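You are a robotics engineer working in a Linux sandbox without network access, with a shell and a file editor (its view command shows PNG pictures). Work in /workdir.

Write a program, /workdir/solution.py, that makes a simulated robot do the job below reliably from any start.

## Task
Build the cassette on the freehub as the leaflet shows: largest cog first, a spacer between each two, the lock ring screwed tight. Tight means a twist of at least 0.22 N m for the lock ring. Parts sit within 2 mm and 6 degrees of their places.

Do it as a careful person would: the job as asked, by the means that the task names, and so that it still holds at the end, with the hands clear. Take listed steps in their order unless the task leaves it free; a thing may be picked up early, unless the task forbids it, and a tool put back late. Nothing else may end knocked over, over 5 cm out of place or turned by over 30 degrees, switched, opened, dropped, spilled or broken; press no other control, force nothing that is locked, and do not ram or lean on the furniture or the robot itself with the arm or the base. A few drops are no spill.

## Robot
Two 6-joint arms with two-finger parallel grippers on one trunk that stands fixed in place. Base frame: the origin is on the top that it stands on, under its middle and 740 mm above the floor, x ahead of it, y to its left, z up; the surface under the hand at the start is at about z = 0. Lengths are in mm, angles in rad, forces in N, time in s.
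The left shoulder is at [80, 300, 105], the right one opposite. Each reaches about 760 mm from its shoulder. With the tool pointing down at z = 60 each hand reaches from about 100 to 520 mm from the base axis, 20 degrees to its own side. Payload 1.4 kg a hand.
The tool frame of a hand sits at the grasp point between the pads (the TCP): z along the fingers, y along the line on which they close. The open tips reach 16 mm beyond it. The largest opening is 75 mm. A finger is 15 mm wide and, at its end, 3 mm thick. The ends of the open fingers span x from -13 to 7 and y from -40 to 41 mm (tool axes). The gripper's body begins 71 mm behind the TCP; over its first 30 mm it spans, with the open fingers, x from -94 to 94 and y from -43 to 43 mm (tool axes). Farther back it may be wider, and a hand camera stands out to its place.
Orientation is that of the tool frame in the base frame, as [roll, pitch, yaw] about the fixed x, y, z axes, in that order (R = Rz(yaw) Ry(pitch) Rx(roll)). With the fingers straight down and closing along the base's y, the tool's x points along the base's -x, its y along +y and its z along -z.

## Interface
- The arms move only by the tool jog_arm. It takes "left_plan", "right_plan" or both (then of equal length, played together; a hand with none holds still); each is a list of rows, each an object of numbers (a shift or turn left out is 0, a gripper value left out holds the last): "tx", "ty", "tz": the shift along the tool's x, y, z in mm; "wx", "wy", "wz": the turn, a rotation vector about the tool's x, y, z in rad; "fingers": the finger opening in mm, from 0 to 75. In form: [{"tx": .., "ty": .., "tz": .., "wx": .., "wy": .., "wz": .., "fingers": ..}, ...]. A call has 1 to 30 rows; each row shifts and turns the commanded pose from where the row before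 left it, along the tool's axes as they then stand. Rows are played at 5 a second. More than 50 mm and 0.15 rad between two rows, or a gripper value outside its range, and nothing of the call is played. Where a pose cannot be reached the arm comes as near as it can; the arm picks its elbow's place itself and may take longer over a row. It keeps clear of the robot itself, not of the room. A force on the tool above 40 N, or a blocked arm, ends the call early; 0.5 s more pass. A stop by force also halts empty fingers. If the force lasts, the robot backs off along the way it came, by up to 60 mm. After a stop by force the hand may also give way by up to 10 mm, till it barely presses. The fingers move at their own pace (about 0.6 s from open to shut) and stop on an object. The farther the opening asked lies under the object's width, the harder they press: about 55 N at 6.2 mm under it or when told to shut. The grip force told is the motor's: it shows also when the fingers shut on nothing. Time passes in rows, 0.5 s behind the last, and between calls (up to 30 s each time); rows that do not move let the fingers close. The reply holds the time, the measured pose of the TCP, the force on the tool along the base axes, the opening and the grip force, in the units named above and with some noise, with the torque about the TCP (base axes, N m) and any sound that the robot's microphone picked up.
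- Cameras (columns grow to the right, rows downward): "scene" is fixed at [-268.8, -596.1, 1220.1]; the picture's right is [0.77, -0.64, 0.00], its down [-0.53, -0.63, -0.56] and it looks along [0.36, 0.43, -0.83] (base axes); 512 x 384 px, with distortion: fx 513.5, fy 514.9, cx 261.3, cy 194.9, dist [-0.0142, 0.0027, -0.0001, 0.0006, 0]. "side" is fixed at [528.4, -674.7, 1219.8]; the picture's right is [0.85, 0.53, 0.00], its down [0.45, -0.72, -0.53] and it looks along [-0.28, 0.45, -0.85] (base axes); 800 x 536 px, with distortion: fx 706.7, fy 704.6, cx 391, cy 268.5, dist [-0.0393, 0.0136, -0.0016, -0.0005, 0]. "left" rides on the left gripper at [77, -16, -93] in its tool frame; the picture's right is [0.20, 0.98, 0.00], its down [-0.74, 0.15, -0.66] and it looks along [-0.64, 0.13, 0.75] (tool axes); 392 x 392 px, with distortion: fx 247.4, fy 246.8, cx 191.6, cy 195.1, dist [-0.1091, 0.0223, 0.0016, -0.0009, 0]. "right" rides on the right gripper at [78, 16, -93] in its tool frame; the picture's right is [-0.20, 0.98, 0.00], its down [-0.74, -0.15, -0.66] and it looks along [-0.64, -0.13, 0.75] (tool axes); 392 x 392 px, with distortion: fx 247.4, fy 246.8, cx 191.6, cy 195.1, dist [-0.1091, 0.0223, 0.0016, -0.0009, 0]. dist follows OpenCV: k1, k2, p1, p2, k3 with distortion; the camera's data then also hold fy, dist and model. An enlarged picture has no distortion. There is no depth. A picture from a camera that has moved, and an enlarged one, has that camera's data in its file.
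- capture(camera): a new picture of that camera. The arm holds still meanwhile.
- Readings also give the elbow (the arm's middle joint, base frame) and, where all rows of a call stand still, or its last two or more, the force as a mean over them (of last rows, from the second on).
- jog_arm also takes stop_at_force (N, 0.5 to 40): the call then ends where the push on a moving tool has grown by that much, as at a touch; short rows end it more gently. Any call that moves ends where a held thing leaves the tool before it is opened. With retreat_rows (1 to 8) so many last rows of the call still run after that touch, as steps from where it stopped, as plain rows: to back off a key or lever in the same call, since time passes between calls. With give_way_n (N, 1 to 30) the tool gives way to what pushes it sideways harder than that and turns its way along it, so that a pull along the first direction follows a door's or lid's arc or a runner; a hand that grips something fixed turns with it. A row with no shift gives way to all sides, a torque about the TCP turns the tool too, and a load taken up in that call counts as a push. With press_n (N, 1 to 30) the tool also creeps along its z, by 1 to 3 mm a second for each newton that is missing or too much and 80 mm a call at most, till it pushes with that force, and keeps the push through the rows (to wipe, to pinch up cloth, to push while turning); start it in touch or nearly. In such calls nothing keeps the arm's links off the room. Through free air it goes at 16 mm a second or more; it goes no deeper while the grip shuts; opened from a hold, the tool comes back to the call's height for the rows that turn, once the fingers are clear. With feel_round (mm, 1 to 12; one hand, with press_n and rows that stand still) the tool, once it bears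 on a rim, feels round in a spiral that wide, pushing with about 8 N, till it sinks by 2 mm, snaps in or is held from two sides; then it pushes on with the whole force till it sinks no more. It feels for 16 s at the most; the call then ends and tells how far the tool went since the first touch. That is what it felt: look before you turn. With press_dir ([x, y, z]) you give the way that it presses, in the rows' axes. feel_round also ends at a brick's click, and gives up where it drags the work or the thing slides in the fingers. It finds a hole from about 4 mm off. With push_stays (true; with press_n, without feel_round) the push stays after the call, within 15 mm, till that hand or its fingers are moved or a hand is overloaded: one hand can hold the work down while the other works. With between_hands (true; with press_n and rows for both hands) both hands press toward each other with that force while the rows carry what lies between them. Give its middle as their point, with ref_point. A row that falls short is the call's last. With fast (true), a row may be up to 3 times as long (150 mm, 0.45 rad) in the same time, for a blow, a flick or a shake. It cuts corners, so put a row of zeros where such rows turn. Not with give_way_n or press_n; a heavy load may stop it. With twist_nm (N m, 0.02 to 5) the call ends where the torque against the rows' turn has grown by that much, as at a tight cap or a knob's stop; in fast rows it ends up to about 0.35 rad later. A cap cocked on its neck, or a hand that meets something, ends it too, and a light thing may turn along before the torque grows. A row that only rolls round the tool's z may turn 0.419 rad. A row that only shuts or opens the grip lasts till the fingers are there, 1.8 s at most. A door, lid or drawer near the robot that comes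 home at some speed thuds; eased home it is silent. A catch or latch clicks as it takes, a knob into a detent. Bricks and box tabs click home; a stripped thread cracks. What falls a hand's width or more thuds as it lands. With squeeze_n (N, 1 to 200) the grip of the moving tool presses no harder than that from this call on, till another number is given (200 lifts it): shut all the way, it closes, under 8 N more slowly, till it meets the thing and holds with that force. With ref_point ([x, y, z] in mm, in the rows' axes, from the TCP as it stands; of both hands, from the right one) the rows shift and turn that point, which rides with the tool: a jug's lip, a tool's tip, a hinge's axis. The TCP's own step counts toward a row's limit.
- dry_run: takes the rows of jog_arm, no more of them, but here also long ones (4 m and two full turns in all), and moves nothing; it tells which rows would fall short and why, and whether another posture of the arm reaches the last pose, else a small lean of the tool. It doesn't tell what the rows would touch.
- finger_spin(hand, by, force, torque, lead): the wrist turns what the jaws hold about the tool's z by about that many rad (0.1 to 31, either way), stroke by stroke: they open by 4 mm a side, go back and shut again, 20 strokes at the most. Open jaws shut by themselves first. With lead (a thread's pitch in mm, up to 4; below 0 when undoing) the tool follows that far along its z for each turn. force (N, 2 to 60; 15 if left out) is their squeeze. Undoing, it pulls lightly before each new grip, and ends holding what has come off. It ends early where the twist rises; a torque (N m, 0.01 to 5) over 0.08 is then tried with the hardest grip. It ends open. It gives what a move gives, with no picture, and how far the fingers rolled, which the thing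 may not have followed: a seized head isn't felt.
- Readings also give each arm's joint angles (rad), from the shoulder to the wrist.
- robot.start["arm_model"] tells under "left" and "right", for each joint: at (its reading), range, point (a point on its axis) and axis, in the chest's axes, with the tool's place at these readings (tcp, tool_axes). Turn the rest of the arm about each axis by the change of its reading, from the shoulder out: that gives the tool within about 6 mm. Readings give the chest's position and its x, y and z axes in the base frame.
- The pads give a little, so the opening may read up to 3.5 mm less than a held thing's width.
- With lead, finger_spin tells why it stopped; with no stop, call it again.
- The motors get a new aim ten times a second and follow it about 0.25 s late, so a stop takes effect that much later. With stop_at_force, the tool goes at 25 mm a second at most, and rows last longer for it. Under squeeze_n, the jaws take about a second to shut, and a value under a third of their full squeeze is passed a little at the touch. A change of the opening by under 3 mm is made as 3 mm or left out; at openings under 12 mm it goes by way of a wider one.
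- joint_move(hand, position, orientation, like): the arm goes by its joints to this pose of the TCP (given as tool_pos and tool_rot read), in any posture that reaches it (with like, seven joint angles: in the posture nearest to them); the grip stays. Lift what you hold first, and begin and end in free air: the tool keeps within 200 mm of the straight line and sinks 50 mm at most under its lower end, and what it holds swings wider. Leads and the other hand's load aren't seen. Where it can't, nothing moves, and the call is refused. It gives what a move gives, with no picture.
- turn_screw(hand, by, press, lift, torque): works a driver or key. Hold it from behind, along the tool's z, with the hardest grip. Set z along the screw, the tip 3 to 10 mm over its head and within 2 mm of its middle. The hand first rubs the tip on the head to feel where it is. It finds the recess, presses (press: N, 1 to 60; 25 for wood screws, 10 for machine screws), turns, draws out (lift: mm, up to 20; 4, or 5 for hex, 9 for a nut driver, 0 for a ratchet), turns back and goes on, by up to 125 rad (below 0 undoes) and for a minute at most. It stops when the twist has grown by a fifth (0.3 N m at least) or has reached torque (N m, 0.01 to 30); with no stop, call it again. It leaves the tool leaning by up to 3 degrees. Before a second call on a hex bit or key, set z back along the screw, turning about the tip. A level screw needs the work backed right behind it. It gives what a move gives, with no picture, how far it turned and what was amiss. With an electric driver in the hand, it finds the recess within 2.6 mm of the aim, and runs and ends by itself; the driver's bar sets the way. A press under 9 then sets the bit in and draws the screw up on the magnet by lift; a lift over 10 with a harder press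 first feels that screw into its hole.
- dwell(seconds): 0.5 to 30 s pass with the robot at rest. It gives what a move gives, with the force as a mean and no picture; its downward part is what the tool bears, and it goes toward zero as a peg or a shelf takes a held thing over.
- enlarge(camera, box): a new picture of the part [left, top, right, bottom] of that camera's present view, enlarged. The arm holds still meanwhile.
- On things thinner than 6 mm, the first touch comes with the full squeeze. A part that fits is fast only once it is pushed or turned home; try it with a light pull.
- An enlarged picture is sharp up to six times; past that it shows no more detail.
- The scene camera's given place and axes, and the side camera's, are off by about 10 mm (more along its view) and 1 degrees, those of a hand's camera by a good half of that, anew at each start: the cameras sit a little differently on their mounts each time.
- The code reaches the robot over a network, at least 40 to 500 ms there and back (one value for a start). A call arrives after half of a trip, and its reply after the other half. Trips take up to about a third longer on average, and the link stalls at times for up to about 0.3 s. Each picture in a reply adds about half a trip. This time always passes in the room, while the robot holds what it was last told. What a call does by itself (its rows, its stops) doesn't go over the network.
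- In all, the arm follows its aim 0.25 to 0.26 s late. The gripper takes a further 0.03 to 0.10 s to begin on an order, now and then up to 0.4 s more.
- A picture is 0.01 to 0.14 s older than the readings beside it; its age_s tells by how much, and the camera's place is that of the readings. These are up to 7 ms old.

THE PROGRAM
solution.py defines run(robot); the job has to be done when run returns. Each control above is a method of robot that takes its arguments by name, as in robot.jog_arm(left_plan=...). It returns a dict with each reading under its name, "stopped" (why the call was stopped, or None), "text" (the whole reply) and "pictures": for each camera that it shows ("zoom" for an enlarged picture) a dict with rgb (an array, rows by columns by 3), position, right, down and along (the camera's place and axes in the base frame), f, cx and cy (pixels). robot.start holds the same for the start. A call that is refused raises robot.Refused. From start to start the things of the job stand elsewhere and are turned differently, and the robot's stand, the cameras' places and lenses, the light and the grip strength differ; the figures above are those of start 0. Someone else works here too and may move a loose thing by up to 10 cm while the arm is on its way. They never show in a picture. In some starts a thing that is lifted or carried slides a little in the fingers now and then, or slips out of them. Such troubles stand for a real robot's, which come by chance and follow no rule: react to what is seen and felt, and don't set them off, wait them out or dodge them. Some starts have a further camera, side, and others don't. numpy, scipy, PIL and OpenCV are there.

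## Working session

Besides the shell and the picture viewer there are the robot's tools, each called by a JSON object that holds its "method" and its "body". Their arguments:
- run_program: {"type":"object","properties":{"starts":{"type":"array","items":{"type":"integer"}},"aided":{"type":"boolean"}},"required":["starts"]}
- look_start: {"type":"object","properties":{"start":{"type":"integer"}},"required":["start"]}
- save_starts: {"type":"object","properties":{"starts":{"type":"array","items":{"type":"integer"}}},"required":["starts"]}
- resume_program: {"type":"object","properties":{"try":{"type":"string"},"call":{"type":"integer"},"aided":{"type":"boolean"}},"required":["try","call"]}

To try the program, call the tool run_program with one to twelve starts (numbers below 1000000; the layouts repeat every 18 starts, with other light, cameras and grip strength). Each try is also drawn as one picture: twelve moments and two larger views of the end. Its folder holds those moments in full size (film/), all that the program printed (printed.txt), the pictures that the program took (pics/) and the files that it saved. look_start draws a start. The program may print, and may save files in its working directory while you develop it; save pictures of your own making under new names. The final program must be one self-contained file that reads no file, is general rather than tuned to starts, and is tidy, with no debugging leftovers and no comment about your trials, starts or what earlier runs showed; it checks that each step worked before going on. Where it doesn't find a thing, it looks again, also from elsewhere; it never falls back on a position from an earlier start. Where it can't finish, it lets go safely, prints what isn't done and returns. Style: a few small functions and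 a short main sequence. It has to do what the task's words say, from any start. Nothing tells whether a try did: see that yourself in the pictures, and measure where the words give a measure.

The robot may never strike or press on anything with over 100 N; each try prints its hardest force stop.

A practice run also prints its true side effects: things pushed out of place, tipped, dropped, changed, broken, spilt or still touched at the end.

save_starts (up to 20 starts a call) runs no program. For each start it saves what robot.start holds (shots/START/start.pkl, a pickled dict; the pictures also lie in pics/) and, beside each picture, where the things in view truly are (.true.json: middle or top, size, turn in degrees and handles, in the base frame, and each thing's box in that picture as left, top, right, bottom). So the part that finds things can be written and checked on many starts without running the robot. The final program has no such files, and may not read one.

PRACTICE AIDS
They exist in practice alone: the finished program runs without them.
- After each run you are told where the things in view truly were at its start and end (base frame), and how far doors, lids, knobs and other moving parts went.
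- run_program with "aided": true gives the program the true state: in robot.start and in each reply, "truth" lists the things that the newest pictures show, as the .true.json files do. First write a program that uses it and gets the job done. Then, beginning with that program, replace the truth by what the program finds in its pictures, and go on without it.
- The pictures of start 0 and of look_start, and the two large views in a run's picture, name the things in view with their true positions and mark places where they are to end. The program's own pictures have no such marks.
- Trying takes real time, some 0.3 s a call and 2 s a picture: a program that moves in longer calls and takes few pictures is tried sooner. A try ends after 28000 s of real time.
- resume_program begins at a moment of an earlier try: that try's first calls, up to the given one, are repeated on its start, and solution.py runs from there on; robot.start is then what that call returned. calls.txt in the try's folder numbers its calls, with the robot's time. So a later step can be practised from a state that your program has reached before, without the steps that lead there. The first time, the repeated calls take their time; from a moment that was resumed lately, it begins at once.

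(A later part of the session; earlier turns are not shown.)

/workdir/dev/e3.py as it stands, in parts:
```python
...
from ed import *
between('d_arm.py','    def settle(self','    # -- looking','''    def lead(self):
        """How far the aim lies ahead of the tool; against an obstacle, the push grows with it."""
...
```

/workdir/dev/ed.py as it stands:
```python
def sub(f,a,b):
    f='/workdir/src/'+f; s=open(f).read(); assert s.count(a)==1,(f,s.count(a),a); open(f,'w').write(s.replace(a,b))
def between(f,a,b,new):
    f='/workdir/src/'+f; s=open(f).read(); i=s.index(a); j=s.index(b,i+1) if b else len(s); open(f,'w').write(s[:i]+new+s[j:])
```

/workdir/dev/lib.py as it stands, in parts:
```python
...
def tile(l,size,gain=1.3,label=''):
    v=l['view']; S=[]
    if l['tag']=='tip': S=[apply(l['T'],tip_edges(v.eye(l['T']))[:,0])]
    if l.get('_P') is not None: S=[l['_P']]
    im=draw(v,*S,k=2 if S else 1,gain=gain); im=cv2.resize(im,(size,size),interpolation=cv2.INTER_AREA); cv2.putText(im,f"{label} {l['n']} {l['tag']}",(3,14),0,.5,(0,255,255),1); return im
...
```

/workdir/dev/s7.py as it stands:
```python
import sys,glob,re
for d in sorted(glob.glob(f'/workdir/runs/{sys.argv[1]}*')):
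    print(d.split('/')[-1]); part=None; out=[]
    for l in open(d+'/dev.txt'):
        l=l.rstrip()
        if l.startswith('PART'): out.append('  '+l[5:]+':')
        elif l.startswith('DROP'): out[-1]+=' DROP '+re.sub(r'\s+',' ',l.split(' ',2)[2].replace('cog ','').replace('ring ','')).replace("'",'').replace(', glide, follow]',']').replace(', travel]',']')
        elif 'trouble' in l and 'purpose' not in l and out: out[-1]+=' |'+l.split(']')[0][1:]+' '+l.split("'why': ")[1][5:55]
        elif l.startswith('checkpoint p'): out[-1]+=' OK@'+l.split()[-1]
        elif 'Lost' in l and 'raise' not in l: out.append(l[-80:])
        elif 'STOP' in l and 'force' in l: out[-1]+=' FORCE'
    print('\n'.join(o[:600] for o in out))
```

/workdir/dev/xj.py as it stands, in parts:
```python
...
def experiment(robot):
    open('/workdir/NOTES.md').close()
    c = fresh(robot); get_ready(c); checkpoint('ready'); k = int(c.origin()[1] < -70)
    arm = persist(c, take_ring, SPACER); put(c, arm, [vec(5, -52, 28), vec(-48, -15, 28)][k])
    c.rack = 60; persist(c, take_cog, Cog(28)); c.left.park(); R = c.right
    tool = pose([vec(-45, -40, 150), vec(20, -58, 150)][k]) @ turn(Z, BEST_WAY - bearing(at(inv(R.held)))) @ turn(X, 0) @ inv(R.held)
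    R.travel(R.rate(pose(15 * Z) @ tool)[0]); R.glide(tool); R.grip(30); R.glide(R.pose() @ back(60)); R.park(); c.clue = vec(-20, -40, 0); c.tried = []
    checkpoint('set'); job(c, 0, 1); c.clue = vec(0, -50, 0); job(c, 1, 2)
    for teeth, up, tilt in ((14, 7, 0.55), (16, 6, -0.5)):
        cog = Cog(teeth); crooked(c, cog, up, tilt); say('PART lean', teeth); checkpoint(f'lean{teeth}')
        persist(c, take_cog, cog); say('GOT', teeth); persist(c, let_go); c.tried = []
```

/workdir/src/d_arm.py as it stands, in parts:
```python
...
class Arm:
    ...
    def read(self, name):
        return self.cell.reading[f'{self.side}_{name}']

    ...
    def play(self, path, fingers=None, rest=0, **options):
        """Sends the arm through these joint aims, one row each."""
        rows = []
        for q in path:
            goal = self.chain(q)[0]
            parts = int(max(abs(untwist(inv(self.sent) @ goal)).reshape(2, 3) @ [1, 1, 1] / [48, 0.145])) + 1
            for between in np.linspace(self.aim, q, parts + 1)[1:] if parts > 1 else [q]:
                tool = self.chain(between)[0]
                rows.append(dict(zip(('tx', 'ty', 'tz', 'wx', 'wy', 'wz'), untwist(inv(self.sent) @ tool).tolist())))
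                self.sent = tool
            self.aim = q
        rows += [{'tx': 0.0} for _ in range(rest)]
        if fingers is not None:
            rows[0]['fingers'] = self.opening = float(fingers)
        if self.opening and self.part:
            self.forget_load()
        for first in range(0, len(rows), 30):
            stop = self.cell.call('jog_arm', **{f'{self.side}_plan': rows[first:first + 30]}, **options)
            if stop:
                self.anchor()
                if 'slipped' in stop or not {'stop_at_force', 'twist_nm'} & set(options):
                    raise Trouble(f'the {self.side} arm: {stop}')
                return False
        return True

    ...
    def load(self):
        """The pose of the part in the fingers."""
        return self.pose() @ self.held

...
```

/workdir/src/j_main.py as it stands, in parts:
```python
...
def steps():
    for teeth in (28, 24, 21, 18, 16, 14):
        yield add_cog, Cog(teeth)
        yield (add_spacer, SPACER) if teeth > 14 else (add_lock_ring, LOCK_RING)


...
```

```bash
cd /workdir && python3 dev/s7.py 039_start201 | sed 's/experiment, //; s/add_cog, //; s/take_cog, //; s/add_spacer, //; s/hand_over, //; s/hook_spacer, //' | cut -c1-330; python3 - <<'EOF'
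import pickle,numpy as np,glob,re
np.set_printoptions(precision=0,suppress=True)
for d in sorted(glob.glob('runs/04[689]*')+glob.glob('runs/039_start201')):
    tr={t[0]:t for t in pickle.load(open(d+'/trace.pkl','rb'))}
    L=open(d+'/dev.txt').read().split('\n'); part=None
    for i,l in enumerate(L):
        if l.startswith('PART'): part=l[5:]
        if 'left the tool' in l and 'STOP' in l:
            n=int(l[1:l.index(']')]); t=tr.get(n)
            w=[x for x in L[:i] if 'shut {' in x][-1].split("'w': ")[1][:4]
            print(d[5:],part,n,l.split('(')[1][:5],t and t[1],t and t[2][-4:-1],t and round(t[4][2]),'w',w,'thud' if any('thud' in x for x in L[i-1:i+3]) else '')
EOF
```

```text
039_start201
  0 28T cog: DROP left [-58. -49. 202.] tilt 64 [show_cog, choose] OK@133
  1 spacer: |172 right hand did not get hold of the spacer'} DROP right [ 0. 2. 131.] tilt 11 [hook_spacer] |228 right hand did not get hold of the spacer'} OK@264
  2 24T cog: DROP left [-62. -44. 207.] tilt 69 [show_cog, choose] OK@353
  3 spacer: DROP right [ 15. -75. 166.] tilt 13 [bring_ring] |399 right arm: stopped in row 10 (right hand): the hel OK@437
  4 21T cog: DROP left [-54. 392. 116.] tilt 88 [show_cog, choose] |474 left arm: stopped in row 18 (left hand): the held  FORCE |490 left arm: stopped in row 3 (left hand): the force  |514 right arm: stopped in row 5 (right hand): the held OK@590
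  5 spacer: DROP right [ 2. 6. 146.] tilt 11 [bring_ring, settle] OK@624
  6 18T cog: DROP right [-11. -9. 171.] tilt 17 [persist, thread_cog] OK@724
  7 spacer: DROP right [ 9. -13. 162.] tilt 7 [bring_ring] OK@783
  8 16T cog: DROP left [-46. 119. 174.] tilt 82 [show_cog, choose] OK@848
  9 spacer: DROP left [106. -33. 111.] tilt 2 [bring_ring] OK@918
  10 14T cog: DROP left [ 44. 339. 69.] tilt 90 [take_standing]
<run_path>.Lost: the 14T cog is nowhere to be seen
039_start201 3 spacer 398 right right ['hook_spacer', 'bring_ring', 'travel'] 209 w 41.2 thud
039_start201 4 21T cog 473 left  left ['show_cog', 'choose', 'travel'] 182 w 28.2 
039_start201 4 21T cog 513 right right ['show_cog', 'choose', 'travel'] 137 w 29.8 
046_start306 2 24T cog 154 left  left ['show_cog', 'choose', 'travel'] 182 w 1.5, thud
048_start507 1 spacer 321 right right ['lift', 'glide', 'follow'] 161 w 41.6 thud
048_start507 2 24T cog 388 left  left ['show_cog', 'choose', 'travel'] 156 w 34.2 
048_start507 10 14T cog 1005 right right ['show_cog', 'choose', 'travel'] 197 w 14.4 thud
048_start517 6 18T cog 595 left  left ['show_cog', 'choose', 'travel'] 177 w 20.8 
048_start517 6 18T cog 619 right right ['show_cog', 'choose', 'travel'] 153 w 22.4 
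048_start518 0 28T cog 101 left  right ['pinch', 'shut_on', 'grip'] 202 w 44.3 thud
049_start523 0 28T cog 99 right right ['add_cog', 'thread_cog', 'travel'] 214 w 1.7, thud
049_start523 0 28T cog 140 right right ['show_cog', 'choose', 'travel'] 121 w 41.7 
049_start523 2 24T cog 318 left  right ['pinch', 'shut_on', 'grip'] 204 w 34.7 thud
049_start523 4 21T cog 546 right right ['show_cog', 'choose', 'travel'] 155 w 27.4 
```

```bash
cd /workdir && python3 - <<'EOF'
exec(open('dev/ed.py').read())
sub('d_arm.py','''        """Sends the arm through these joint aims, one row each."""
''','''        """Sends the arm through these joint aims, one row each.

        Gives False if it ends early in a foreseen way: at a touch or a twist that was asked for,
        or as the shutting fingers pull a part out of the other hand.
        """
''')
sub('d_arm.py',"""                if 'slipped' in stop or not {'stop_at_force', 'twist_nm'} & set(options):
""","""                foreseen = fingers == 0 if 'slipped' in stop else {'stop_at_force', 'twist_nm'} & set(options)
                if not foreseen:
""")
EOF
sed -n '/PART 11/,$p' runs/049_start523/dev.txt | cut -c1-150 | head -24;  sed -n '/PART 11/,$p' runs/049_start526/dev.txt | cut -c1-150 | head -22; python3 - <<'EOF'
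exec(open('dev/lib.py').read())
ims=[]
for r,ns in (('049_start523',(1174,1175,1186,1187)),('049_start526',(951,952))):
    ims+=[tile(l,300) for l in load(r) if l['view'] and l['n'] in ns]
cv2.imwrite('pics/m.png',np.hstack(ims[:6]))
EOF
```

```text
PART 11 lock ring
[1143] ring {'T': [74.9, -351.6, 18.0, -1.4, -1.2, 0.1], 'score': 0.7, 'share': 0.92}
[1144] ring {'T': [72.1, -351.1, 21.9, -1.2, -0.3, -0.0], 'score': 0.64, 'share': 0.68}
[1145] choice {'side': 'right', 'cost': 0.03, 'way': 89.88, 'lean': 18.0, 'leaflet': 120.0}
[1148] ring {'T': [71.2, -352.7, 21.4, -1.4, -0.3, -0.0], 'score': 0.67, 'share': 0.64}
[1154] down {'lift': 0.0, 'off': [-0.23, -0.71, 0.29], 'F': [1.5, -0.9, 0.6]}
[1155] felt {'excess': -0.5}
[1156] shut {'w': 43.5, 'name': 'lock ring'}
DROP lock ring right [ 30. -94. 172.] tilt 10 ['add_lock_ring', 'start_thread', 'bring_ring', 'travel']
[1159] SOUND ['heard: thud']
[1161] trouble {'why': 'dropped on purpose'}
[1167] ring {'T': [31.6, -88.8, -0.8, 0.6, -1.4, -0.0], 'score': 0.44, 'share': 0.97}
[1168] ring {'T': [30.2, -90.1, 2.7, -0.2, -0.5, 0.0], 'score': 0.56, 'share': 0.64}
[1170] choice {'side': 'right', 'cost': 10.39, 'way': -69.8, 'lean': 30.0, 'leaflet': 120.0}
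[1174] ring {'T': [29.3, -85.9, 3.1, -0.4, -0.0, 0.3], 'score': 0.18, 'share': 0.71}
[1175] ring {'T': [29.4, -86.1, 3.0, -0.2, -0.0, -0.0], 'score': 0.15, 'share': 0.91}
[1175] trouble {'why': 'the right camera does not see the lock ring'}
[1181] ring {'T': [30.8, -90.7, -0.0, -0.6, -1.1, 0.1], 'score': 0.45, 'share': 0.96}
[1182] ring {'T': [28.9, -90.7, 3.9, -0.1, -0.0, -0.0], 'score': 0.57, 'share': 0.61}
[1183] choice {'side': 'right', 'cost': 19.76, 'way': -70.0, 'lean': 30.0, 'leaflet': 120.0}
[1186] ring {'T': [30.6, -87.1, 3.2, -0.3, 0.0, 0.2], 'score': 0.2, 'share': 0.72}
[1187] ring {'T': [30.8, -87.4, 3.3, -0.2, -0.2, 0.0], 'score': 0.14, 'share': 0.87}
[1187] trouble {'why': 'the right camera does not see the lock ring'}
[1193] ring {'T': [31.4, -91.0, 1.5, -0.1, -0.8, 0.1], 'score': 0.5, 'share': 0.97}
PART 11 lock ring
[918] ring {'T': [76.0, -351.1, 18.1, -0.9, -0.6, 0.1], 'score': 0.7, 'share': 0.93}
[919] ring {'T': [74.3, -350.8, 20.5, -0.8, -0.1, -0.1], 'score': 0.6, 'share': 0.74}
[920] choice {'side': 'right', 'cost': 0.02, 'way': 89.97, 'lean': 18.0, 'leaflet': 120.0}
[924] ring {'T': [72.9, -352.3, 20.4, -1.3, 0.2, -0.0], 'score': 0.64, 'share': 0.75}
[932] down {'lift': 0.0, 'off': [0.33, -0.33, 0.77], 'F': [-1.3, 1.0, -0.1]}
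[933] felt {'excess': -0.5}
[934] shut {'w': 43.7, 'name': 'lock ring'}
DROP lock ring right [  71. -352.   59.] tilt 2 ['add_lock_ring', 'start_thread', 'bring_ring', 'travel']
[938] trouble {'why': 'dropped on purpose'}
[944] ring {'T': [60.9, -338.4, 15.0, -0.8, -11.5, -0.1], 'score': 0.14, 'share': 0.96}
[946] ring {'T': [61.7, -337.7, 14.5, -1.0, -11.4, -0.1], 'score': 0.42, 'share': 0.97}
[947] ring {'T': [59.9, -337.7, 17.1, -0.9, -11.0, -0.1], 'score': 0.48, 'share': 0.68}
[948] choice {'side': 'right', 'cost': 10.92, 'way': -86.65, 'lean': 18.0, 'leaflet': 120.0}
[951] ring {'T': [61.2, -335.1, 16.0, -0.5, -11.1, -0.0], 'score': 0.15, 'share': 0.69}
[952] ring {'T': [61.3, -335.2, 16.1, -0.6, -11.2, -0.1], 'score': 0.18, 'share': 0.74}
[952] trouble {'why': 'the right camera does not see the lock ring'}
[957] ring {'T': [61.0, -339.5, 14.8, -1.1, -11.6, 1.1], 'score': 0.21, 'share': 0.96}
[958] ring {'T': [59.9, -339.8, 16.8, -0.4, -11.0, 0.0], 'score': 0.2, 'share': 0.59}
[959] choice {'side': 'right', 'cost': 16.82, 'way': 86.36, 'lean': 18.0, 'leaflet': 120.0}
[963] ring {'T': [59.9, -339.7, 17.7, -0.8, -11.1, -0.1], 'score': 0.73, 'share': 0.66}
[965] down {'lift': 1.0, 'off': [-0.18, -0.14, -0.78], 'F': [0.1, -0.2, 1.0]}
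```

View /workdir/pics/m.png

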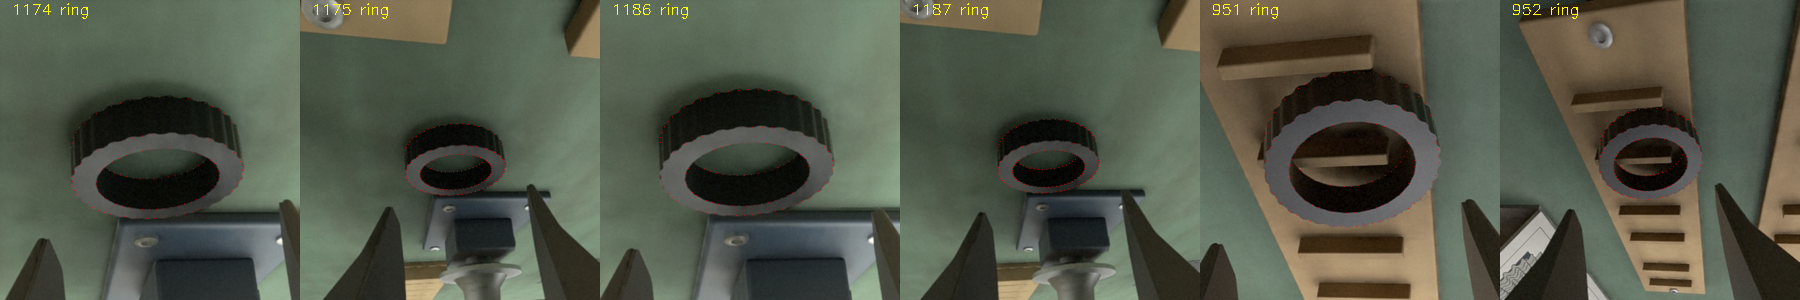

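```bash
cd /workdir && ls && wc -l src/* && grep -n "class Ring" -A120 src/f_parts.py
```

```text
dev
pics
runs
shots
solution.py
src
start0
   99 src/a_geom.py
  147 src/b_view.py
   88 src/c_hub.py
  351 src/d_arm.py
   85 src/e_cal.py
  201 src/f_parts.py
  117 src/g_seat.py
  197 src/h_cogs.py
  127 src/i_rings.py
   85 src/j_main.py
   45 src/z_dev.py
 1542 total
60:class Ring:
61-    """A kind of ring: its radii, its height and the height of its straight wall."""
62-
63-    def __init__(self, name, radius, inner, height, wall):
64-        self.name, self.radius, self.inner, self.height, self.wall = name, radius, inner, height, wall
65-        self.balls = polar(radius - 5, around(8))
66-
67-    def edges(self, eye):
68-        outer, inner, up = circle(self.radius, 0, 60), circle(self.inner, 0, 48), np.sign(eye[2]) * self.wall / 2 * Z
69-        near, far = (((eye - rim[:, 0]) * rim[:, 0]).sum(1) * sign > 0 for rim, sign in ((outer, 1), (inner, -1)))
70-        through = norm((inner[:, 0] + (eye - inner[:, 0]) * self.wall / abs(eye[2]))[:, :2], axis=1) < self.inner
71-        parts = [outer[~near] + up, outer[near] - up, inner[~far] + up, inner[through] - up]
72-        return np.vstack(parts + [outer[near] + up, inner[far] + up] * (self is LOCK_RING))
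73-
74-    def colour(self, view, places):
75-        """How well the ring's colour shows on its wall, and not round it, at each of many poses."""
76-        bright, _, red = hues(view)
77-        image = step(red - 0.7, 0.08) if self is SPACER else step(-0.3 - bright, 0.2) * step(0.6 - red, 0.08)
78-        eye, angles = view.eye(places[len(places) // 2]), around(24)
79-        rise = self.height / 2 * np.sign(eye[2]) * np.tanh(-4 * polar(1, angles) @ unit(eye))
80-
81-        def mean(points):
82-            pixels = view.pixels(apply(places, points))
83-            return (sample(image, pixels) * view.holds(pixels)).mean(1)
84-
85-        wall, outside = polar((self.radius + self.inner) / 2, angles, rise / 2), polar(self.radius + 2.5, angles, rise)
86-        return mean(wall) - mean(outside)
87-
88-    def spot(self, view, places, tilted=True, expected=False):
89-        """The ring's pose among those given, or None."""
90-        middle = places[len(places) // 2]
91-        blur, pairs = max(0.8 * view.scale(middle), 1), self.edges(view.eye(middle))[::2]
92-        for tilts in (np.eye(4), TILTS)[:1 + tilted]:
93-            places = combine(places, tilts)
94-            places = places[np.argsort(-self.colour(view, places) - 2 * match(view, pairs, places, blur))[:300]]
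95-        T, share = best_fit(view, self.edges, places[:40:4], [8, 8, 8, 0.2, 0.2, 1e-3],
96-                            [0.7, 0.7, 1, 0.05, 0.05, 0], (2 * blur + 3, blur + 2, 3, 2, 2))
97-        note('ring', view, _P=apply(T, self.edges(view.eye(T))[:, 0]), _mid=middle, _ring=self.name, T=T, score=self.colour(view, T[None])[0], share=share)
98-        return level(T) if share > (0.46 if expected else 0.48) and self.colour(view, T[None])[0] > 0.2 else None
99-
100-
101-SPACER = Ring('spacer', 21.5, 17.7, 3.5, 2.9)
102-LOCK_RING = Ring('lock ring', 22.2, 16.1, 10, 10)
103-
104-
105-def level(T):
106-    """The frame of a round part with its z upward and its x as near the bench's x as can be."""
107-    return frame(at(T), T[:3, 2] * np.sign(T[2, 2]), Y)
108-
109-
110-def see(arm, part, guess, span, tilted=False, turns=np.eye(4)):
111-    """Looks at a part that should be within span of the guess, perhaps turned; then farther round it."""
112-    for span in (span, span + 25):
113-        view = arm.look(at(guess), 2 * (part.radius + span) + 12)
114-        places = combine(view.near(guess, span, 1.5), turns)
115-        found = part.spot(view, places, tilted or isinstance(part, Ring), expected=True)
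116-        if found is not None:
117-            return found
118-    raise Trouble(f'the {arm.side} camera does not see the {part.name}')
119-
120-
121-def out_of_sight(arm, tools, part, place):
122-    """For each pose of the tool, the share of a part that the hub and its stack hide from the camera."""
123-    solids = [(15, 0, TIP), (58 if arm.cell.stack > SEAT else 28, SEAT - 4, SEAT + 1)]
124-    return np.array([hidden(apply(place, part.balls), eye, solids).mean() for eye in at(tools @ arm.camera())])
125-
126-
127-def lattice(middle, span, stride, heights):
128-    strides = np.arange(-span, span + 1, stride)
129-    return pose(vec(*grid(middle[0] + strides, middle[1] + strides, heights)))
130-
131-
132-def scan(arm, part, places):
133-    """Looks down on these poses; gives the part's pose if it lies at about one of them and a closer look agrees."""
134-    low, high = at(places).min(0), at(places).max(0)
135-    target, width = (low + high) / 2, (high - low).max()
136-    q, cost, way = arm.viewpoints(target, around(12), np.array([60, 70]) * DEG, [240, 280], opening=75, alone=True)
137-    if cost.min() > 20:
138-        return None
139-    arm.cell.other(arm).park()
140-    arm.travel(q[arm.cell.whim(cost + way[:, 0]).argmin()], fingers=75)
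141-    view = arm.look(target, max(width + 10, 2 * part.radius + 50))
142-    behind_hub = hidden(at(places), at(view.pose), [(30, 0, SEAT)])
143-    places = places[view.holds(view.pixels(at(places)), 15) & (at(places)[:, 0] < 200) & ~behind_hub]
144-    found = part.spot(view, places, True)
145-    if found is None and isinstance(part, Cog) and high[2] < SEAT:
146-        found = part.spot(view, part.leaning(view, places[::4]), True)
147-    if found is None or not low[2] - 12 < at(found)[2] < high[2] + part.radius + 4:
148-        return None
149-    view = arm.look(at(found), 2 * part.radius + 30)
150-    return part.spot(view, view.near(found, 3, 1.5), True)
151-
152-
153-def scan_bench(arm, part, spot):
154-    return scan(arm, part, lattice(spot, 120, 2, [2, 15]))
155-
156-
157-def scan_hub(arm, part):
158-    """Looks for a part that has come down on the hub: hanging on it, lying on the stack or seated."""
159-    stack, tilts = arm.cell.stack, np.linspace(-0.45, 0.45, 7)
160-    hanging = combine(lattice(Z, 9, 3, np.arange(stack + 2, TIP + 5, 3)), turn(vec(*grid(tilts, tilts), 0)))
161-    found = scan(arm, part, np.vstack([hanging, lattice(Z, 50, 2, [stack + 2])]))
162-    return pose(stack * Z) if found is None and seated(arm, part) else found
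163-
164-
165-def search(cell, part, usual):
166-    """Looks for a part: where it was last seen or held, where it usually is, then ever farther over the bench."""
167-    def arm_for(spot):
168-        return cell.left if spot[1] > cell.origin()[1] else cell.right
169-
170-    start = vec(50, 270 if isinstance(part, Cog) else -270, 0) if cell.clue is None else cell.clue
171-    if norm(start[:2]) < 90:
172-        yield scan_hub(cell.right, part)
173-    if cell.clue is not None:
174-        yield scan_bench(arm_for(start), part, start)
175-    yield from usual
176-    spots = vec(*grid([-150, -30, 90], np.arange(-480, 481, 120)), 0)
177-    for spot in spots[np.argsort(norm(spots - start, axis=1))]:
178-        yield scan_bench(arm_for(spot), part, spot)
179-    yield scan_hub(cell.right, part)
180-
```

```bash
cd /workdir && cat dev/final.py && diff -r dev/old8 src | head -150
```

```text
import glob,re,ast,sys
s=''.join(open(f).read() for f in sorted(glob.glob('/workdir/src/[a-y]_*.py')))
s='\n'.join(l for l in s.split('\n') if not l.lstrip().startswith('note(')).rstrip()+'\n'
assert 'note(' not in s
t=ast.parse(s)
names=[n.id for n in ast.walk(t) if isinstance(n,ast.Name) and isinstance(n.ctx,ast.Load)]+[n.attr for n in ast.walk(t) if isinstance(n,ast.Attribute) and isinstance(n.ctx,ast.Load)]
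for n in ast.walk(t):
    if isinstance(n,(ast.FunctionDef,ast.ClassDef)) and n.name not in names and n.name not in('run','__init__'): print('unused def',n.name)
    if isinstance(n,ast.FunctionDef):
        used={m.id for m in ast.walk(n) if isinstance(m,ast.Name) and isinstance(m.ctx,ast.Load)}
        made={m.id for m in ast.walk(n) if isinstance(m,ast.Name) and isinstance(m.ctx,ast.Store)}|{a.arg for a in n.args.args}
        if made-used-{'_','self'}: print('unused in',n.name,made-used-{'_','self'})
for n in t.body:
    if isinstance(n,ast.Assign):
        for m in ast.walk(n.targets[0]):
            if isinstance(m,ast.Name) and m.id not in names: print('unused const',m.id)
print('lines',s.count('\n'),'longer than 120:',sum(len(l)>120 for l in s.split('\n')))
open('/workdir/solution.py','w').write(s)
diff -r dev/old8/d_arm.py src/d_arm.py
122c122,126
<         """Sends the arm through these joint aims, one row each."""
---
>         """Sends the arm through these joint aims, one row each.
> 
>         Gives False if it ends early in a foreseen way: at a touch or a twist that was asked for,
>         or as the shutting fingers pull a part out of the other hand.
>         """
141c145,146
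<                 if 'slipped' in stop or not {'stop_at_force', 'twist_nm'} & set(options):
---
>                 foreseen = fingers == 0 if 'slipped' in stop else {'stop_at_force', 'twist_nm'} & set(options)
>                 if not foreseen:
diff -r dev/old8/f_parts.py src/f_parts.py
133c133
<     """Looks down on these poses; gives the part's pose if it lies at about one of them."""
---
>     """Looks down on these poses; gives the part's pose if it lies at about one of them and a closer look agrees."""
150,151c150
<     sharper = part.spot(view, view.near(found, 3, 1.5), True)
<     return found if sharper is None else sharper
---
>     return part.spot(view, view.near(found, 3, 1.5), True)
diff -r dev/old8/g_seat.py src/g_seat.py
19a20
>     The wide berth given to the leaflet is narrowed only as far as is needed to get at the part.
32c33,36
<     arm, poses, q, cost = min(map(rate, cell.arms), key=lambda entry: entry[3].min())
---
>     for cell.leaflet in cell.leaflet + np.arange(0, 61, 15):
>         arm, poses, q, cost = min(map(rate, cell.arms), key=lambda entry: entry[3].min())
>         if cost.min() < 60:
>             break
37c41
<     note('choice', side=arm.side, cost=cost.min(), way=bearing((place @ hold)[:3, 0]) / DEG, lean=np.arccos(-hold[2, 2]) / DEG)
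---
>     note('choice', side=arm.side, cost=cost.min(), way=bearing((place @ hold)[:3, 0]) / DEG, lean=np.arccos(min(-hold[2, 2], 1)) / DEG, leaflet=float(cell.leaflet))
45c49
<     arm, hold = stand_over(cell, part, pose(at(place)), 0, lambda _: (holds, 0))
---
>     arm, hold = stand_over(cell, part, pose(at(place)), 0, lambda _: (holds, -8 * abs(holds[:, :3, 2] @ place[:3, 2])))
```

```bash
cd /workdir && cat src/a_geom.py src/b_view.py src/c_hub.py
```

```text
"""Builds the cassette on the freehub.

All places are kept in the hub's frame: origin on the bench under its axle, z up, lengths in mm.
"""
import cv2
import numpy as np
from numpy.linalg import inv, norm
from scipy.optimize import least_squares
from scipy.spatial.transform import Rotation

X, Y, Z = np.eye(3)
DEG = np.pi / 180


class Trouble(Exception):
    """A step did not work."""


class Lost(Trouble):
    """A step did not work, and trying it again would not help."""


# ---------------------------------------------------------------- geometry

def vec(*parts):
    """Stacks numbers or arrays along a new last axis."""
    return np.stack(np.broadcast_arrays(*parts), -1).astype(float)


def unit(v):
    return v / (norm(v, axis=-1, keepdims=True) + 1e-12)


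def grid(*axes):
    """All combinations of the given values, as one flat array for each axis."""
    return [a.ravel() for a in np.meshgrid(*axes, indexing='ij')]


def pose(place=(0, 0, 0), axes=np.eye(3)):
    T = np.zeros(np.broadcast_shapes(np.shape(place)[:-1], np.shape(axes)[:-2]) + (4, 4))
    T[..., :3, :3], T[..., :3, 3], T[..., 3, 3] = axes, place, 1
    return T


def turn(axis, angle=1.0):
    v = np.asarray(axis, float) * np.asarray(angle)[..., None]
    return pose(axes=Rotation.from_rotvec(v.reshape(-1, 3)).as_matrix().reshape(v.shape + (3,)))


def twist(x):
    return pose(x[..., :3]) @ turn(x[..., 3:])


def untwist(T):
    w = Rotation.from_matrix(T[..., :3, :3].reshape(-1, 3, 3)).as_rotvec()
    return np.concatenate([T[..., :3, 3], w.reshape(T.shape[:-2] + (3,))], -1)


def frame(place, z, y):
    z = unit(np.asarray(z, float))
    x = unit(np.cross(y, z))
    return pose(place, np.stack(np.broadcast_arrays(x, np.cross(z, x), z), -1))


def apply(T, points):
    points = np.asarray(points, float)
    moved = np.atleast_2d(points) @ np.swapaxes(T[..., :3, :3], -1, -2) + T[..., None, :3, 3]
    return moved[..., 0, :] if points.ndim == 1 else moved


def combine(firsts, seconds):
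    """Each of the first poses followed by each of the second ones."""
    return (firsts[:, None] @ seconds).reshape(-1, 4, 4)


def at(T):
    return T[..., :3, 3]


def polar(radius, angle, z=0):
    return vec(radius * np.cos(angle), radius * np.sin(angle), z)


def bearing(point):
    return np.arctan2(point[..., 1], point[..., 0])


def back(distance):
    return pose([0, 0, -distance])


def around(count):
    return np.arange(count) * 2 * np.pi / count


def wrap(angle, period=2 * np.pi):
    return (angle + period / 2) % period - period / 2


# ---------------------------------------------------------------- pictures

class View:
    """A picture with its lens and the camera's pose."""

    def __init__(self, picture):
        self.rgb = picture['rgb']
        self.f = np.array([picture['f'], picture.get('fy', picture['f'])])
        self.centre = np.array([picture['cx'], picture['cy']])
        self.dist = picture.get('dist', np.zeros(5))
        self.pose = frame(picture['position'], picture['along'], picture['down'])
        self.size = np.array(self.rgb.shape[1::-1])
        self.tones = cv2.GaussianBlur(np.sqrt(self.rgb.astype(np.float32) / 255), (0, 0), 0.8)

    def pixels(self, points):
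        p = apply(inv(self.pose), points)
        x, y = (p[..., i] / np.maximum(p[..., 2], 1e-3) for i in (0, 1))
        r2 = np.minimum(x * x + y * y, 3)
        k1, k2, p1, p2, _ = self.dist
        gain = 1 + k1 * r2 + k2 * r2 * r2
        return self.centre + self.f * vec(x * gain + 2 * p1 * x * y + p2 * (r2 + 2 * x * x),
                                          y * gain + 2 * p2 * x * y + p1 * (r2 + 2 * y * y))

    def rays(self, pixels):
        flat = (np.reshape(pixels, (-1, 1, 2)) - self.centre) / self.f
        flat = cv2.undistortPoints(flat, np.eye(3), np.array(self.dist, float))[:, 0]
        return unit(vec(*flat.T, 1)) @ self.pose[:3, :3].T

    def on_level(self, pixels, z):
        rays, eye = self.rays(pixels), at(self.pose)
        return eye + rays * (z - eye[2]) / np.minimum(rays[:, 2:], -1e-3)

    def eye(self, T):
        """The camera's place in a thing's frame."""
        return apply(inv(T), at(self.pose))

    def near(self, T, span, stride):
        """Copies of a pose, shifted across the line of sight and a little along it."""
        strides = np.arange(-span, span + 0.1, stride)
        axes = frame(at(T), at(T) - at(self.pose), self.pose[:3, 1])[:3, :3]
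        return pose(vec(*grid(strides, strides, [-4, 0, 4])) @ axes.T) @ T

    def scale(self, T):
        """Pixels for each millimetre at a thing's place."""
        return self.f[0] / norm(at(T) - at(self.pose))

    def holds(self, pixels, border=2):
        return ((pixels > border) & (pixels < self.size - 1 - border)).all(-1)


def sample(image, pixels):
    flat = pixels.reshape(-1, 2).astype(np.float32)
    padded = np.pad(flat, ((0, -len(flat) % 4096), (0, 0))).reshape(-1, 4096, 2)
    values = cv2.remap(image, padded, None, cv2.INTER_LINEAR, borderMode=cv2.BORDER_REPLICATE)
    return values.reshape((-1,) + image.shape[2:])[:len(flat)].reshape(pixels.shape[:-1] + image.shape[2:])


def step(x, width):
    return 0.5 + 0.5 * np.tanh(x / width / 2)


def circle(radius, z, count, middle=(0, 0, 0)):
    """An edge: pairs of a point on it and a point just further along it."""
    a = around(count)
    return np.stack([polar(radius, a, z), polar(radius, a + 0.01, z)], 1) + middle


def line(start, end, count):
    points = np.linspace(start, end, count)
    return np.stack([points, points + 0.2 * unit(points[1] - points[0])], 1)


def hidden(points, eye, cylinders):
    """Which points lie behind one of the cylinders (radius, foot, top) round the z axis."""
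    way = eye - points
    rise = np.where(abs(way[:, 2]) < 1e-6, 1e-6, way[:, 2])
    nearest = -(points[:, :2] * way[:, :2]).sum(1) / ((way[:, :2] ** 2).sum(1) + 1e-9)
    covered = np.zeros(len(points), bool)
    for radius, foot, top in cylinders:
        a, b = (foot + 0.03 - points[:, 2]) / rise, (top - 0.03 - points[:, 2]) / rise
        low, high = np.maximum(np.minimum(a, b), 0), np.minimum(np.maximum(a, b), 1)
        closest = points[:, :2] + np.clip(nearest, low, high)[:, None] * way[:, :2]
        covered |= (low < high) & (norm(closest, axis=1) < radius - 0.05)
    return covered


def find_edges(view, pairs, reach):
    """For each edge point, the nearest clear edge in the picture: its pixel, normal and weight."""
    here = view.pixels(pairs[:, 0])
    along = unit(view.pixels(pairs[:, 1]) - here)
    normal = vec(-along[:, 1], along[:, 0])
    offsets = np.arange(-reach - 1, reach + 1.01, 0.5)
    across = here[:, None] + offsets[:, None] * normal[:, None]
    profile = sample(view.tones, across + np.array([-1, 0, 1])[:, None, None, None] * along[:, None]).mean(0)
    slope = norm(profile[:, 2:] - profile[:, :-2], axis=2)
    before, mid, after, offsets = slope[:, :-2], slope[:, 1:-1], slope[:, 2:], offsets[2:-2]
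    score = np.minimum(mid, 0.06) * (mid >= before) * (mid >= after) * np.exp(-1.1 * (offsets / reach) ** 2)
    best = np.arange(len(here)), score.argmax(1)
    shift = 0.25 * (before - after)[best] / np.minimum((before - 2 * mid + after)[best], -1e-9)
    weight = np.clip((mid[best] - 0.008) / 0.03, 0, 1) * (score[best] > 0) * view.holds(here)
    return here + (offsets[best[1]] + np.clip(shift, -0.5, 0.5))[:, None] * normal, normal, weight


def fit(view, edges, T, slack, reaches):
    """Moves a shape until its edges lie on the picture's; gives its pose and the share that match.

    edges(eye) gives the shape's visible edges in its own frame; slack is how far it is
    expected to shift along and turn about its own axes.
    """
    x, share, slack = np.zeros(6), 0, np.array(slack, float)
    nudges = np.vstack([np.zeros(6), np.diag([0.01] * 3 + [1e-4] * 3)])
    for reach in reaches:
        pairs = edges(view.eye(T @ twist(x)))
        if len(pairs) < 10:
            return T, 0
        found, normal, weight = find_edges(view, apply(T @ twist(x), pairs), reach)
        for _ in range(5):
            miss = ((view.pixels(apply(T @ twist(x + nudges), pairs[:, 0])) - found) * normal).sum(-1)
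            slope = (miss[1:] - miss[0]) / nudges[1:].sum(1)[:, None]
            trust = weight ** 2 / (1 + (5 * miss[0] / reach) ** 2) / reach
            x = x - np.linalg.solve((slope * trust) @ slope.T + np.diag(slack ** -2),
                                    (slope * trust) @ miss[0] + x / slack ** 2)
        share = np.mean((abs(miss[0]) < 0.8) & (weight > 0.3))
    return T @ twist(x), share


def best_fit(view, edges, guesses, slack, shake, reaches, restarts=14):
    """The best fit from the guesses, and from shaken copies of the best so far."""
    best = max((fit(view, edges, T, slack, reaches) for T in guesses), key=lambda entry: entry[1])
    for nudge in np.random.default_rng(0).normal(size=(restarts, 6)) * shake:
        best = max(best, fit(view, edges, best[0] @ twist(nudge), slack, reaches), key=lambda entry: entry[1])
    return best


def match(view, pairs, poses, blur):
    """How well the picture's edges run along a shape's edges, for each of many poses."""
    dx, dy = (cv2.Sobel(view.tones, -1, *order, scale=1 / 8) for order in ((1, 0), (0, 1)))
    field = np.dstack([(dy * dy - dx * dx).sum(2), -2 * (dx * dy).sum(2)])
    field = cv2.GaussianBlur(field / ((dx * dx + dy * dy).sum(2) + 3e-4)[..., None], (0, 0), blur)
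    scores = []
    for some in np.array_split(poses, len(poses) * len(pairs) // 200000 + 1):
        here = view.pixels(apply(some, pairs[:, 0]))
        x, y = np.moveaxis(unit(view.pixels(apply(some, pairs[:, 1])) - here), -1, 0)
        scores.append(((sample(field, here) * vec(x * x - y * y, 2 * x * y)).sum(-1) * view.holds(here)).mean(1))
    return np.concatenate(scores)


# ---------------------------------------------------------------- the hub

HUB_MIDDLE = pose([0, 0, 70])
SEAT, TIP = 92.0, 130.8
SPLINE = 2 * np.pi / 9
HUB_BODY = [(4.65, 130, 134.6), (14.75, 120, 130.4), (15.75, 122.4, 127), (16.8, 89, 118), (21.6, 86, 89),
            (28.6, 84.6, 87), (28.55, 38.9, 41.55), (13, 38, 83), (23.5, 7, 30)]


def hub_edges(eye):
    eye = apply(HUB_MIDDLE, eye)
    tops = np.vstack([circle(4.65, 134.6, 24), circle(14.8, 130.4, 48), circle(28.6, 87, 60), circle(28.55, 41.55, 60)])
    parts = [tops[unit(tops[:, 0, :2]) @ unit(eye[:2]) < 0.2],
             circle(4.65, TIP, 24), circle(15.75, 122.4, 48), circle(28.6, 84.6, 60), circle(28.55, 38.9, 60)]
    for s in (1, -1):
        parts += [circle(3.7, 7.9, 12, (25.8 * s, y, 0)) for y in (44.45, -44.45)]
        z = 0.9 + 6.15 * (s * eye[:2] < (34.05, 52.9))
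        parts += [line((34.05 * s, -49, z[0]), (34.05 * s, 49, z[0]), 24),
                  line((-30, 52.9 * s, z[1]), (30, 52.9 * s, z[1]), 16)]
    pairs = np.vstack(parts)
    return pairs[~hidden(pairs[:, 0], eye, HUB_BODY)] - at(HUB_MIDDLE)


def rib_wave(view, middle):
    """The ninefold ripple of the ribs' feet on the seat, as a complex number whose angle gives their turn."""
    hub = middle @ inv(HUB_MIDDLE)
    offsets, weight = np.linspace(-65, 65, 121) * DEG, np.hanning(121)
    angle = bearing(view.eye(hub)) + offsets
    tones = sample(view.tones, view.pixels(apply(hub, polar(np.linspace(14.8, 18.8, 9), angle[:, None], SEAT)))).mean(2)
    ripple = tones.mean(1) - np.polyval(np.polyfit(offsets, tones.mean(1), 2, w=weight ** 0.5), offsets)
    return -np.average(ripple * np.exp(9j * angle), weights=weight)


def hues(view):
    """Brightness, blueness and redness of each pixel against the green bench (as logarithms)."""
    logs = np.log(cv2.GaussianBlur(view.rgb.astype(np.float32), (0, 0), 0.8) + 4)
    green = (logs[..., 1] - logs[..., 0] > 0.1) & (logs[..., 1] > logs[..., 2])
    logs -= np.median(logs[green], 0) if green.sum() > 200 else logs.mean() + np.float32([-0.2, 0.15, -0.05])
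    return logs.mean(2), logs[..., 2] - logs[..., 1], logs[..., 0] - logs[..., 1]


def spot_hub(view, places, span):
    """Searches round the places for the blue plate, bright steel and dark body; gives a score and the hub's middle."""
    bright, blue, red = hues(view)
    plate = step(blue - 0.28, 0.04) * step(0.25 - red, 0.04)
    steel = step(bright - 0.05, 0.08) * step(blue - 0.05, 0.04) * step(red - 0.1, 0.04)
    dark = step(-0.45 - bright, 0.08) * (1 - plate)
    patches = [(plate, vec(*grid(np.linspace(-30, 30, 6), np.linspace(-50, 50, 9)), 6.5)),
               (steel, polar(10, around(12), TIP)), (dark, polar(2, around(4), 136)),
               (steel, polar(25, around(20), 88)), (dark, polar(17.2, *grid(around(12), [97, 105, 113])))]
    eye, strides, best = at(view.pose), np.arange(-span, span + 1, 2), (-1, None)
    for place in np.atleast_2d(places):
        sight = place - eye
        shifts = vec(*grid(strides, strides)) * view.f / norm(sight)
        seen = [(image, points[~hidden(points, at(HUB_MIDDLE) - sight, HUB_BODY)]) for image, points in patches]
        for roll, scale in zip(*grid([-0.08, 0, 0.08], [0.93, 1, 1.07])):
            T = pose(eye + sight * scale) @ turn(unit(sight), roll) @ inv(HUB_MIDDLE)
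            score = sum(sample(image, view.pixels(apply(T, points)) + shifts[:, None]).mean(1)
                        for image, points in seen if len(points))
            if score.max() > best[0]:
                ray = view.rays(view.pixels(place) + shifts[score.argmax()])[0]
                best = score.max(), pose(eye) @ turn(np.cross(unit(sight), ray)) @ pose(-eye) @ T @ HUB_MIDDLE
    return best


def tip_edges(eye):
    pairs = hub_edges(eye)
    across = unit(np.cross(Z, eye))
    sides = [line(s * r * across + foot * Z, s * r * across + top * Z, 6) - at(HUB_MIDDLE)
             for s in (1, -1) for r, foot, top in ((15.7, 124, 128.5), (4.65, 131.5, 133.5))]
    return np.vstack([pairs[pairs[:, 0, 2] + at(HUB_MIDDLE)[2] > 122]] + sides * int(unit(eye - 60 * Z)[2] < 0.8))


def spot_tip(view):
    """Where the hub's frame appears to be, going by its threaded tip; gives the share of edges that match too."""
    places = view.near(HUB_MIDDLE @ pose(60 * Z), 8, 0.5) @ pose(-60 * Z)
    places = places[np.argsort(-match(view, tip_edges(view.eye(HUB_MIDDLE)), places, 1.5))[:40:5]]
    middle, share = best_fit(view, tip_edges, places, [2] * 3 + [1e-3] * 3, [1, 1, 1, 0, 0, 0], (6, 3, 2), 6)
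    note('tip', view, T=middle, share=share)
    return middle @ inv(HUB_MIDDLE), share


def true_on_tip(arm):
    """The correction that makes the arm's camera see the hub's tip where it is."""
    hub, share = spot_tip(arm.look(TIP * Z, 60))
    return inv(hub) if share > 0.4 else np.eye(4)
```

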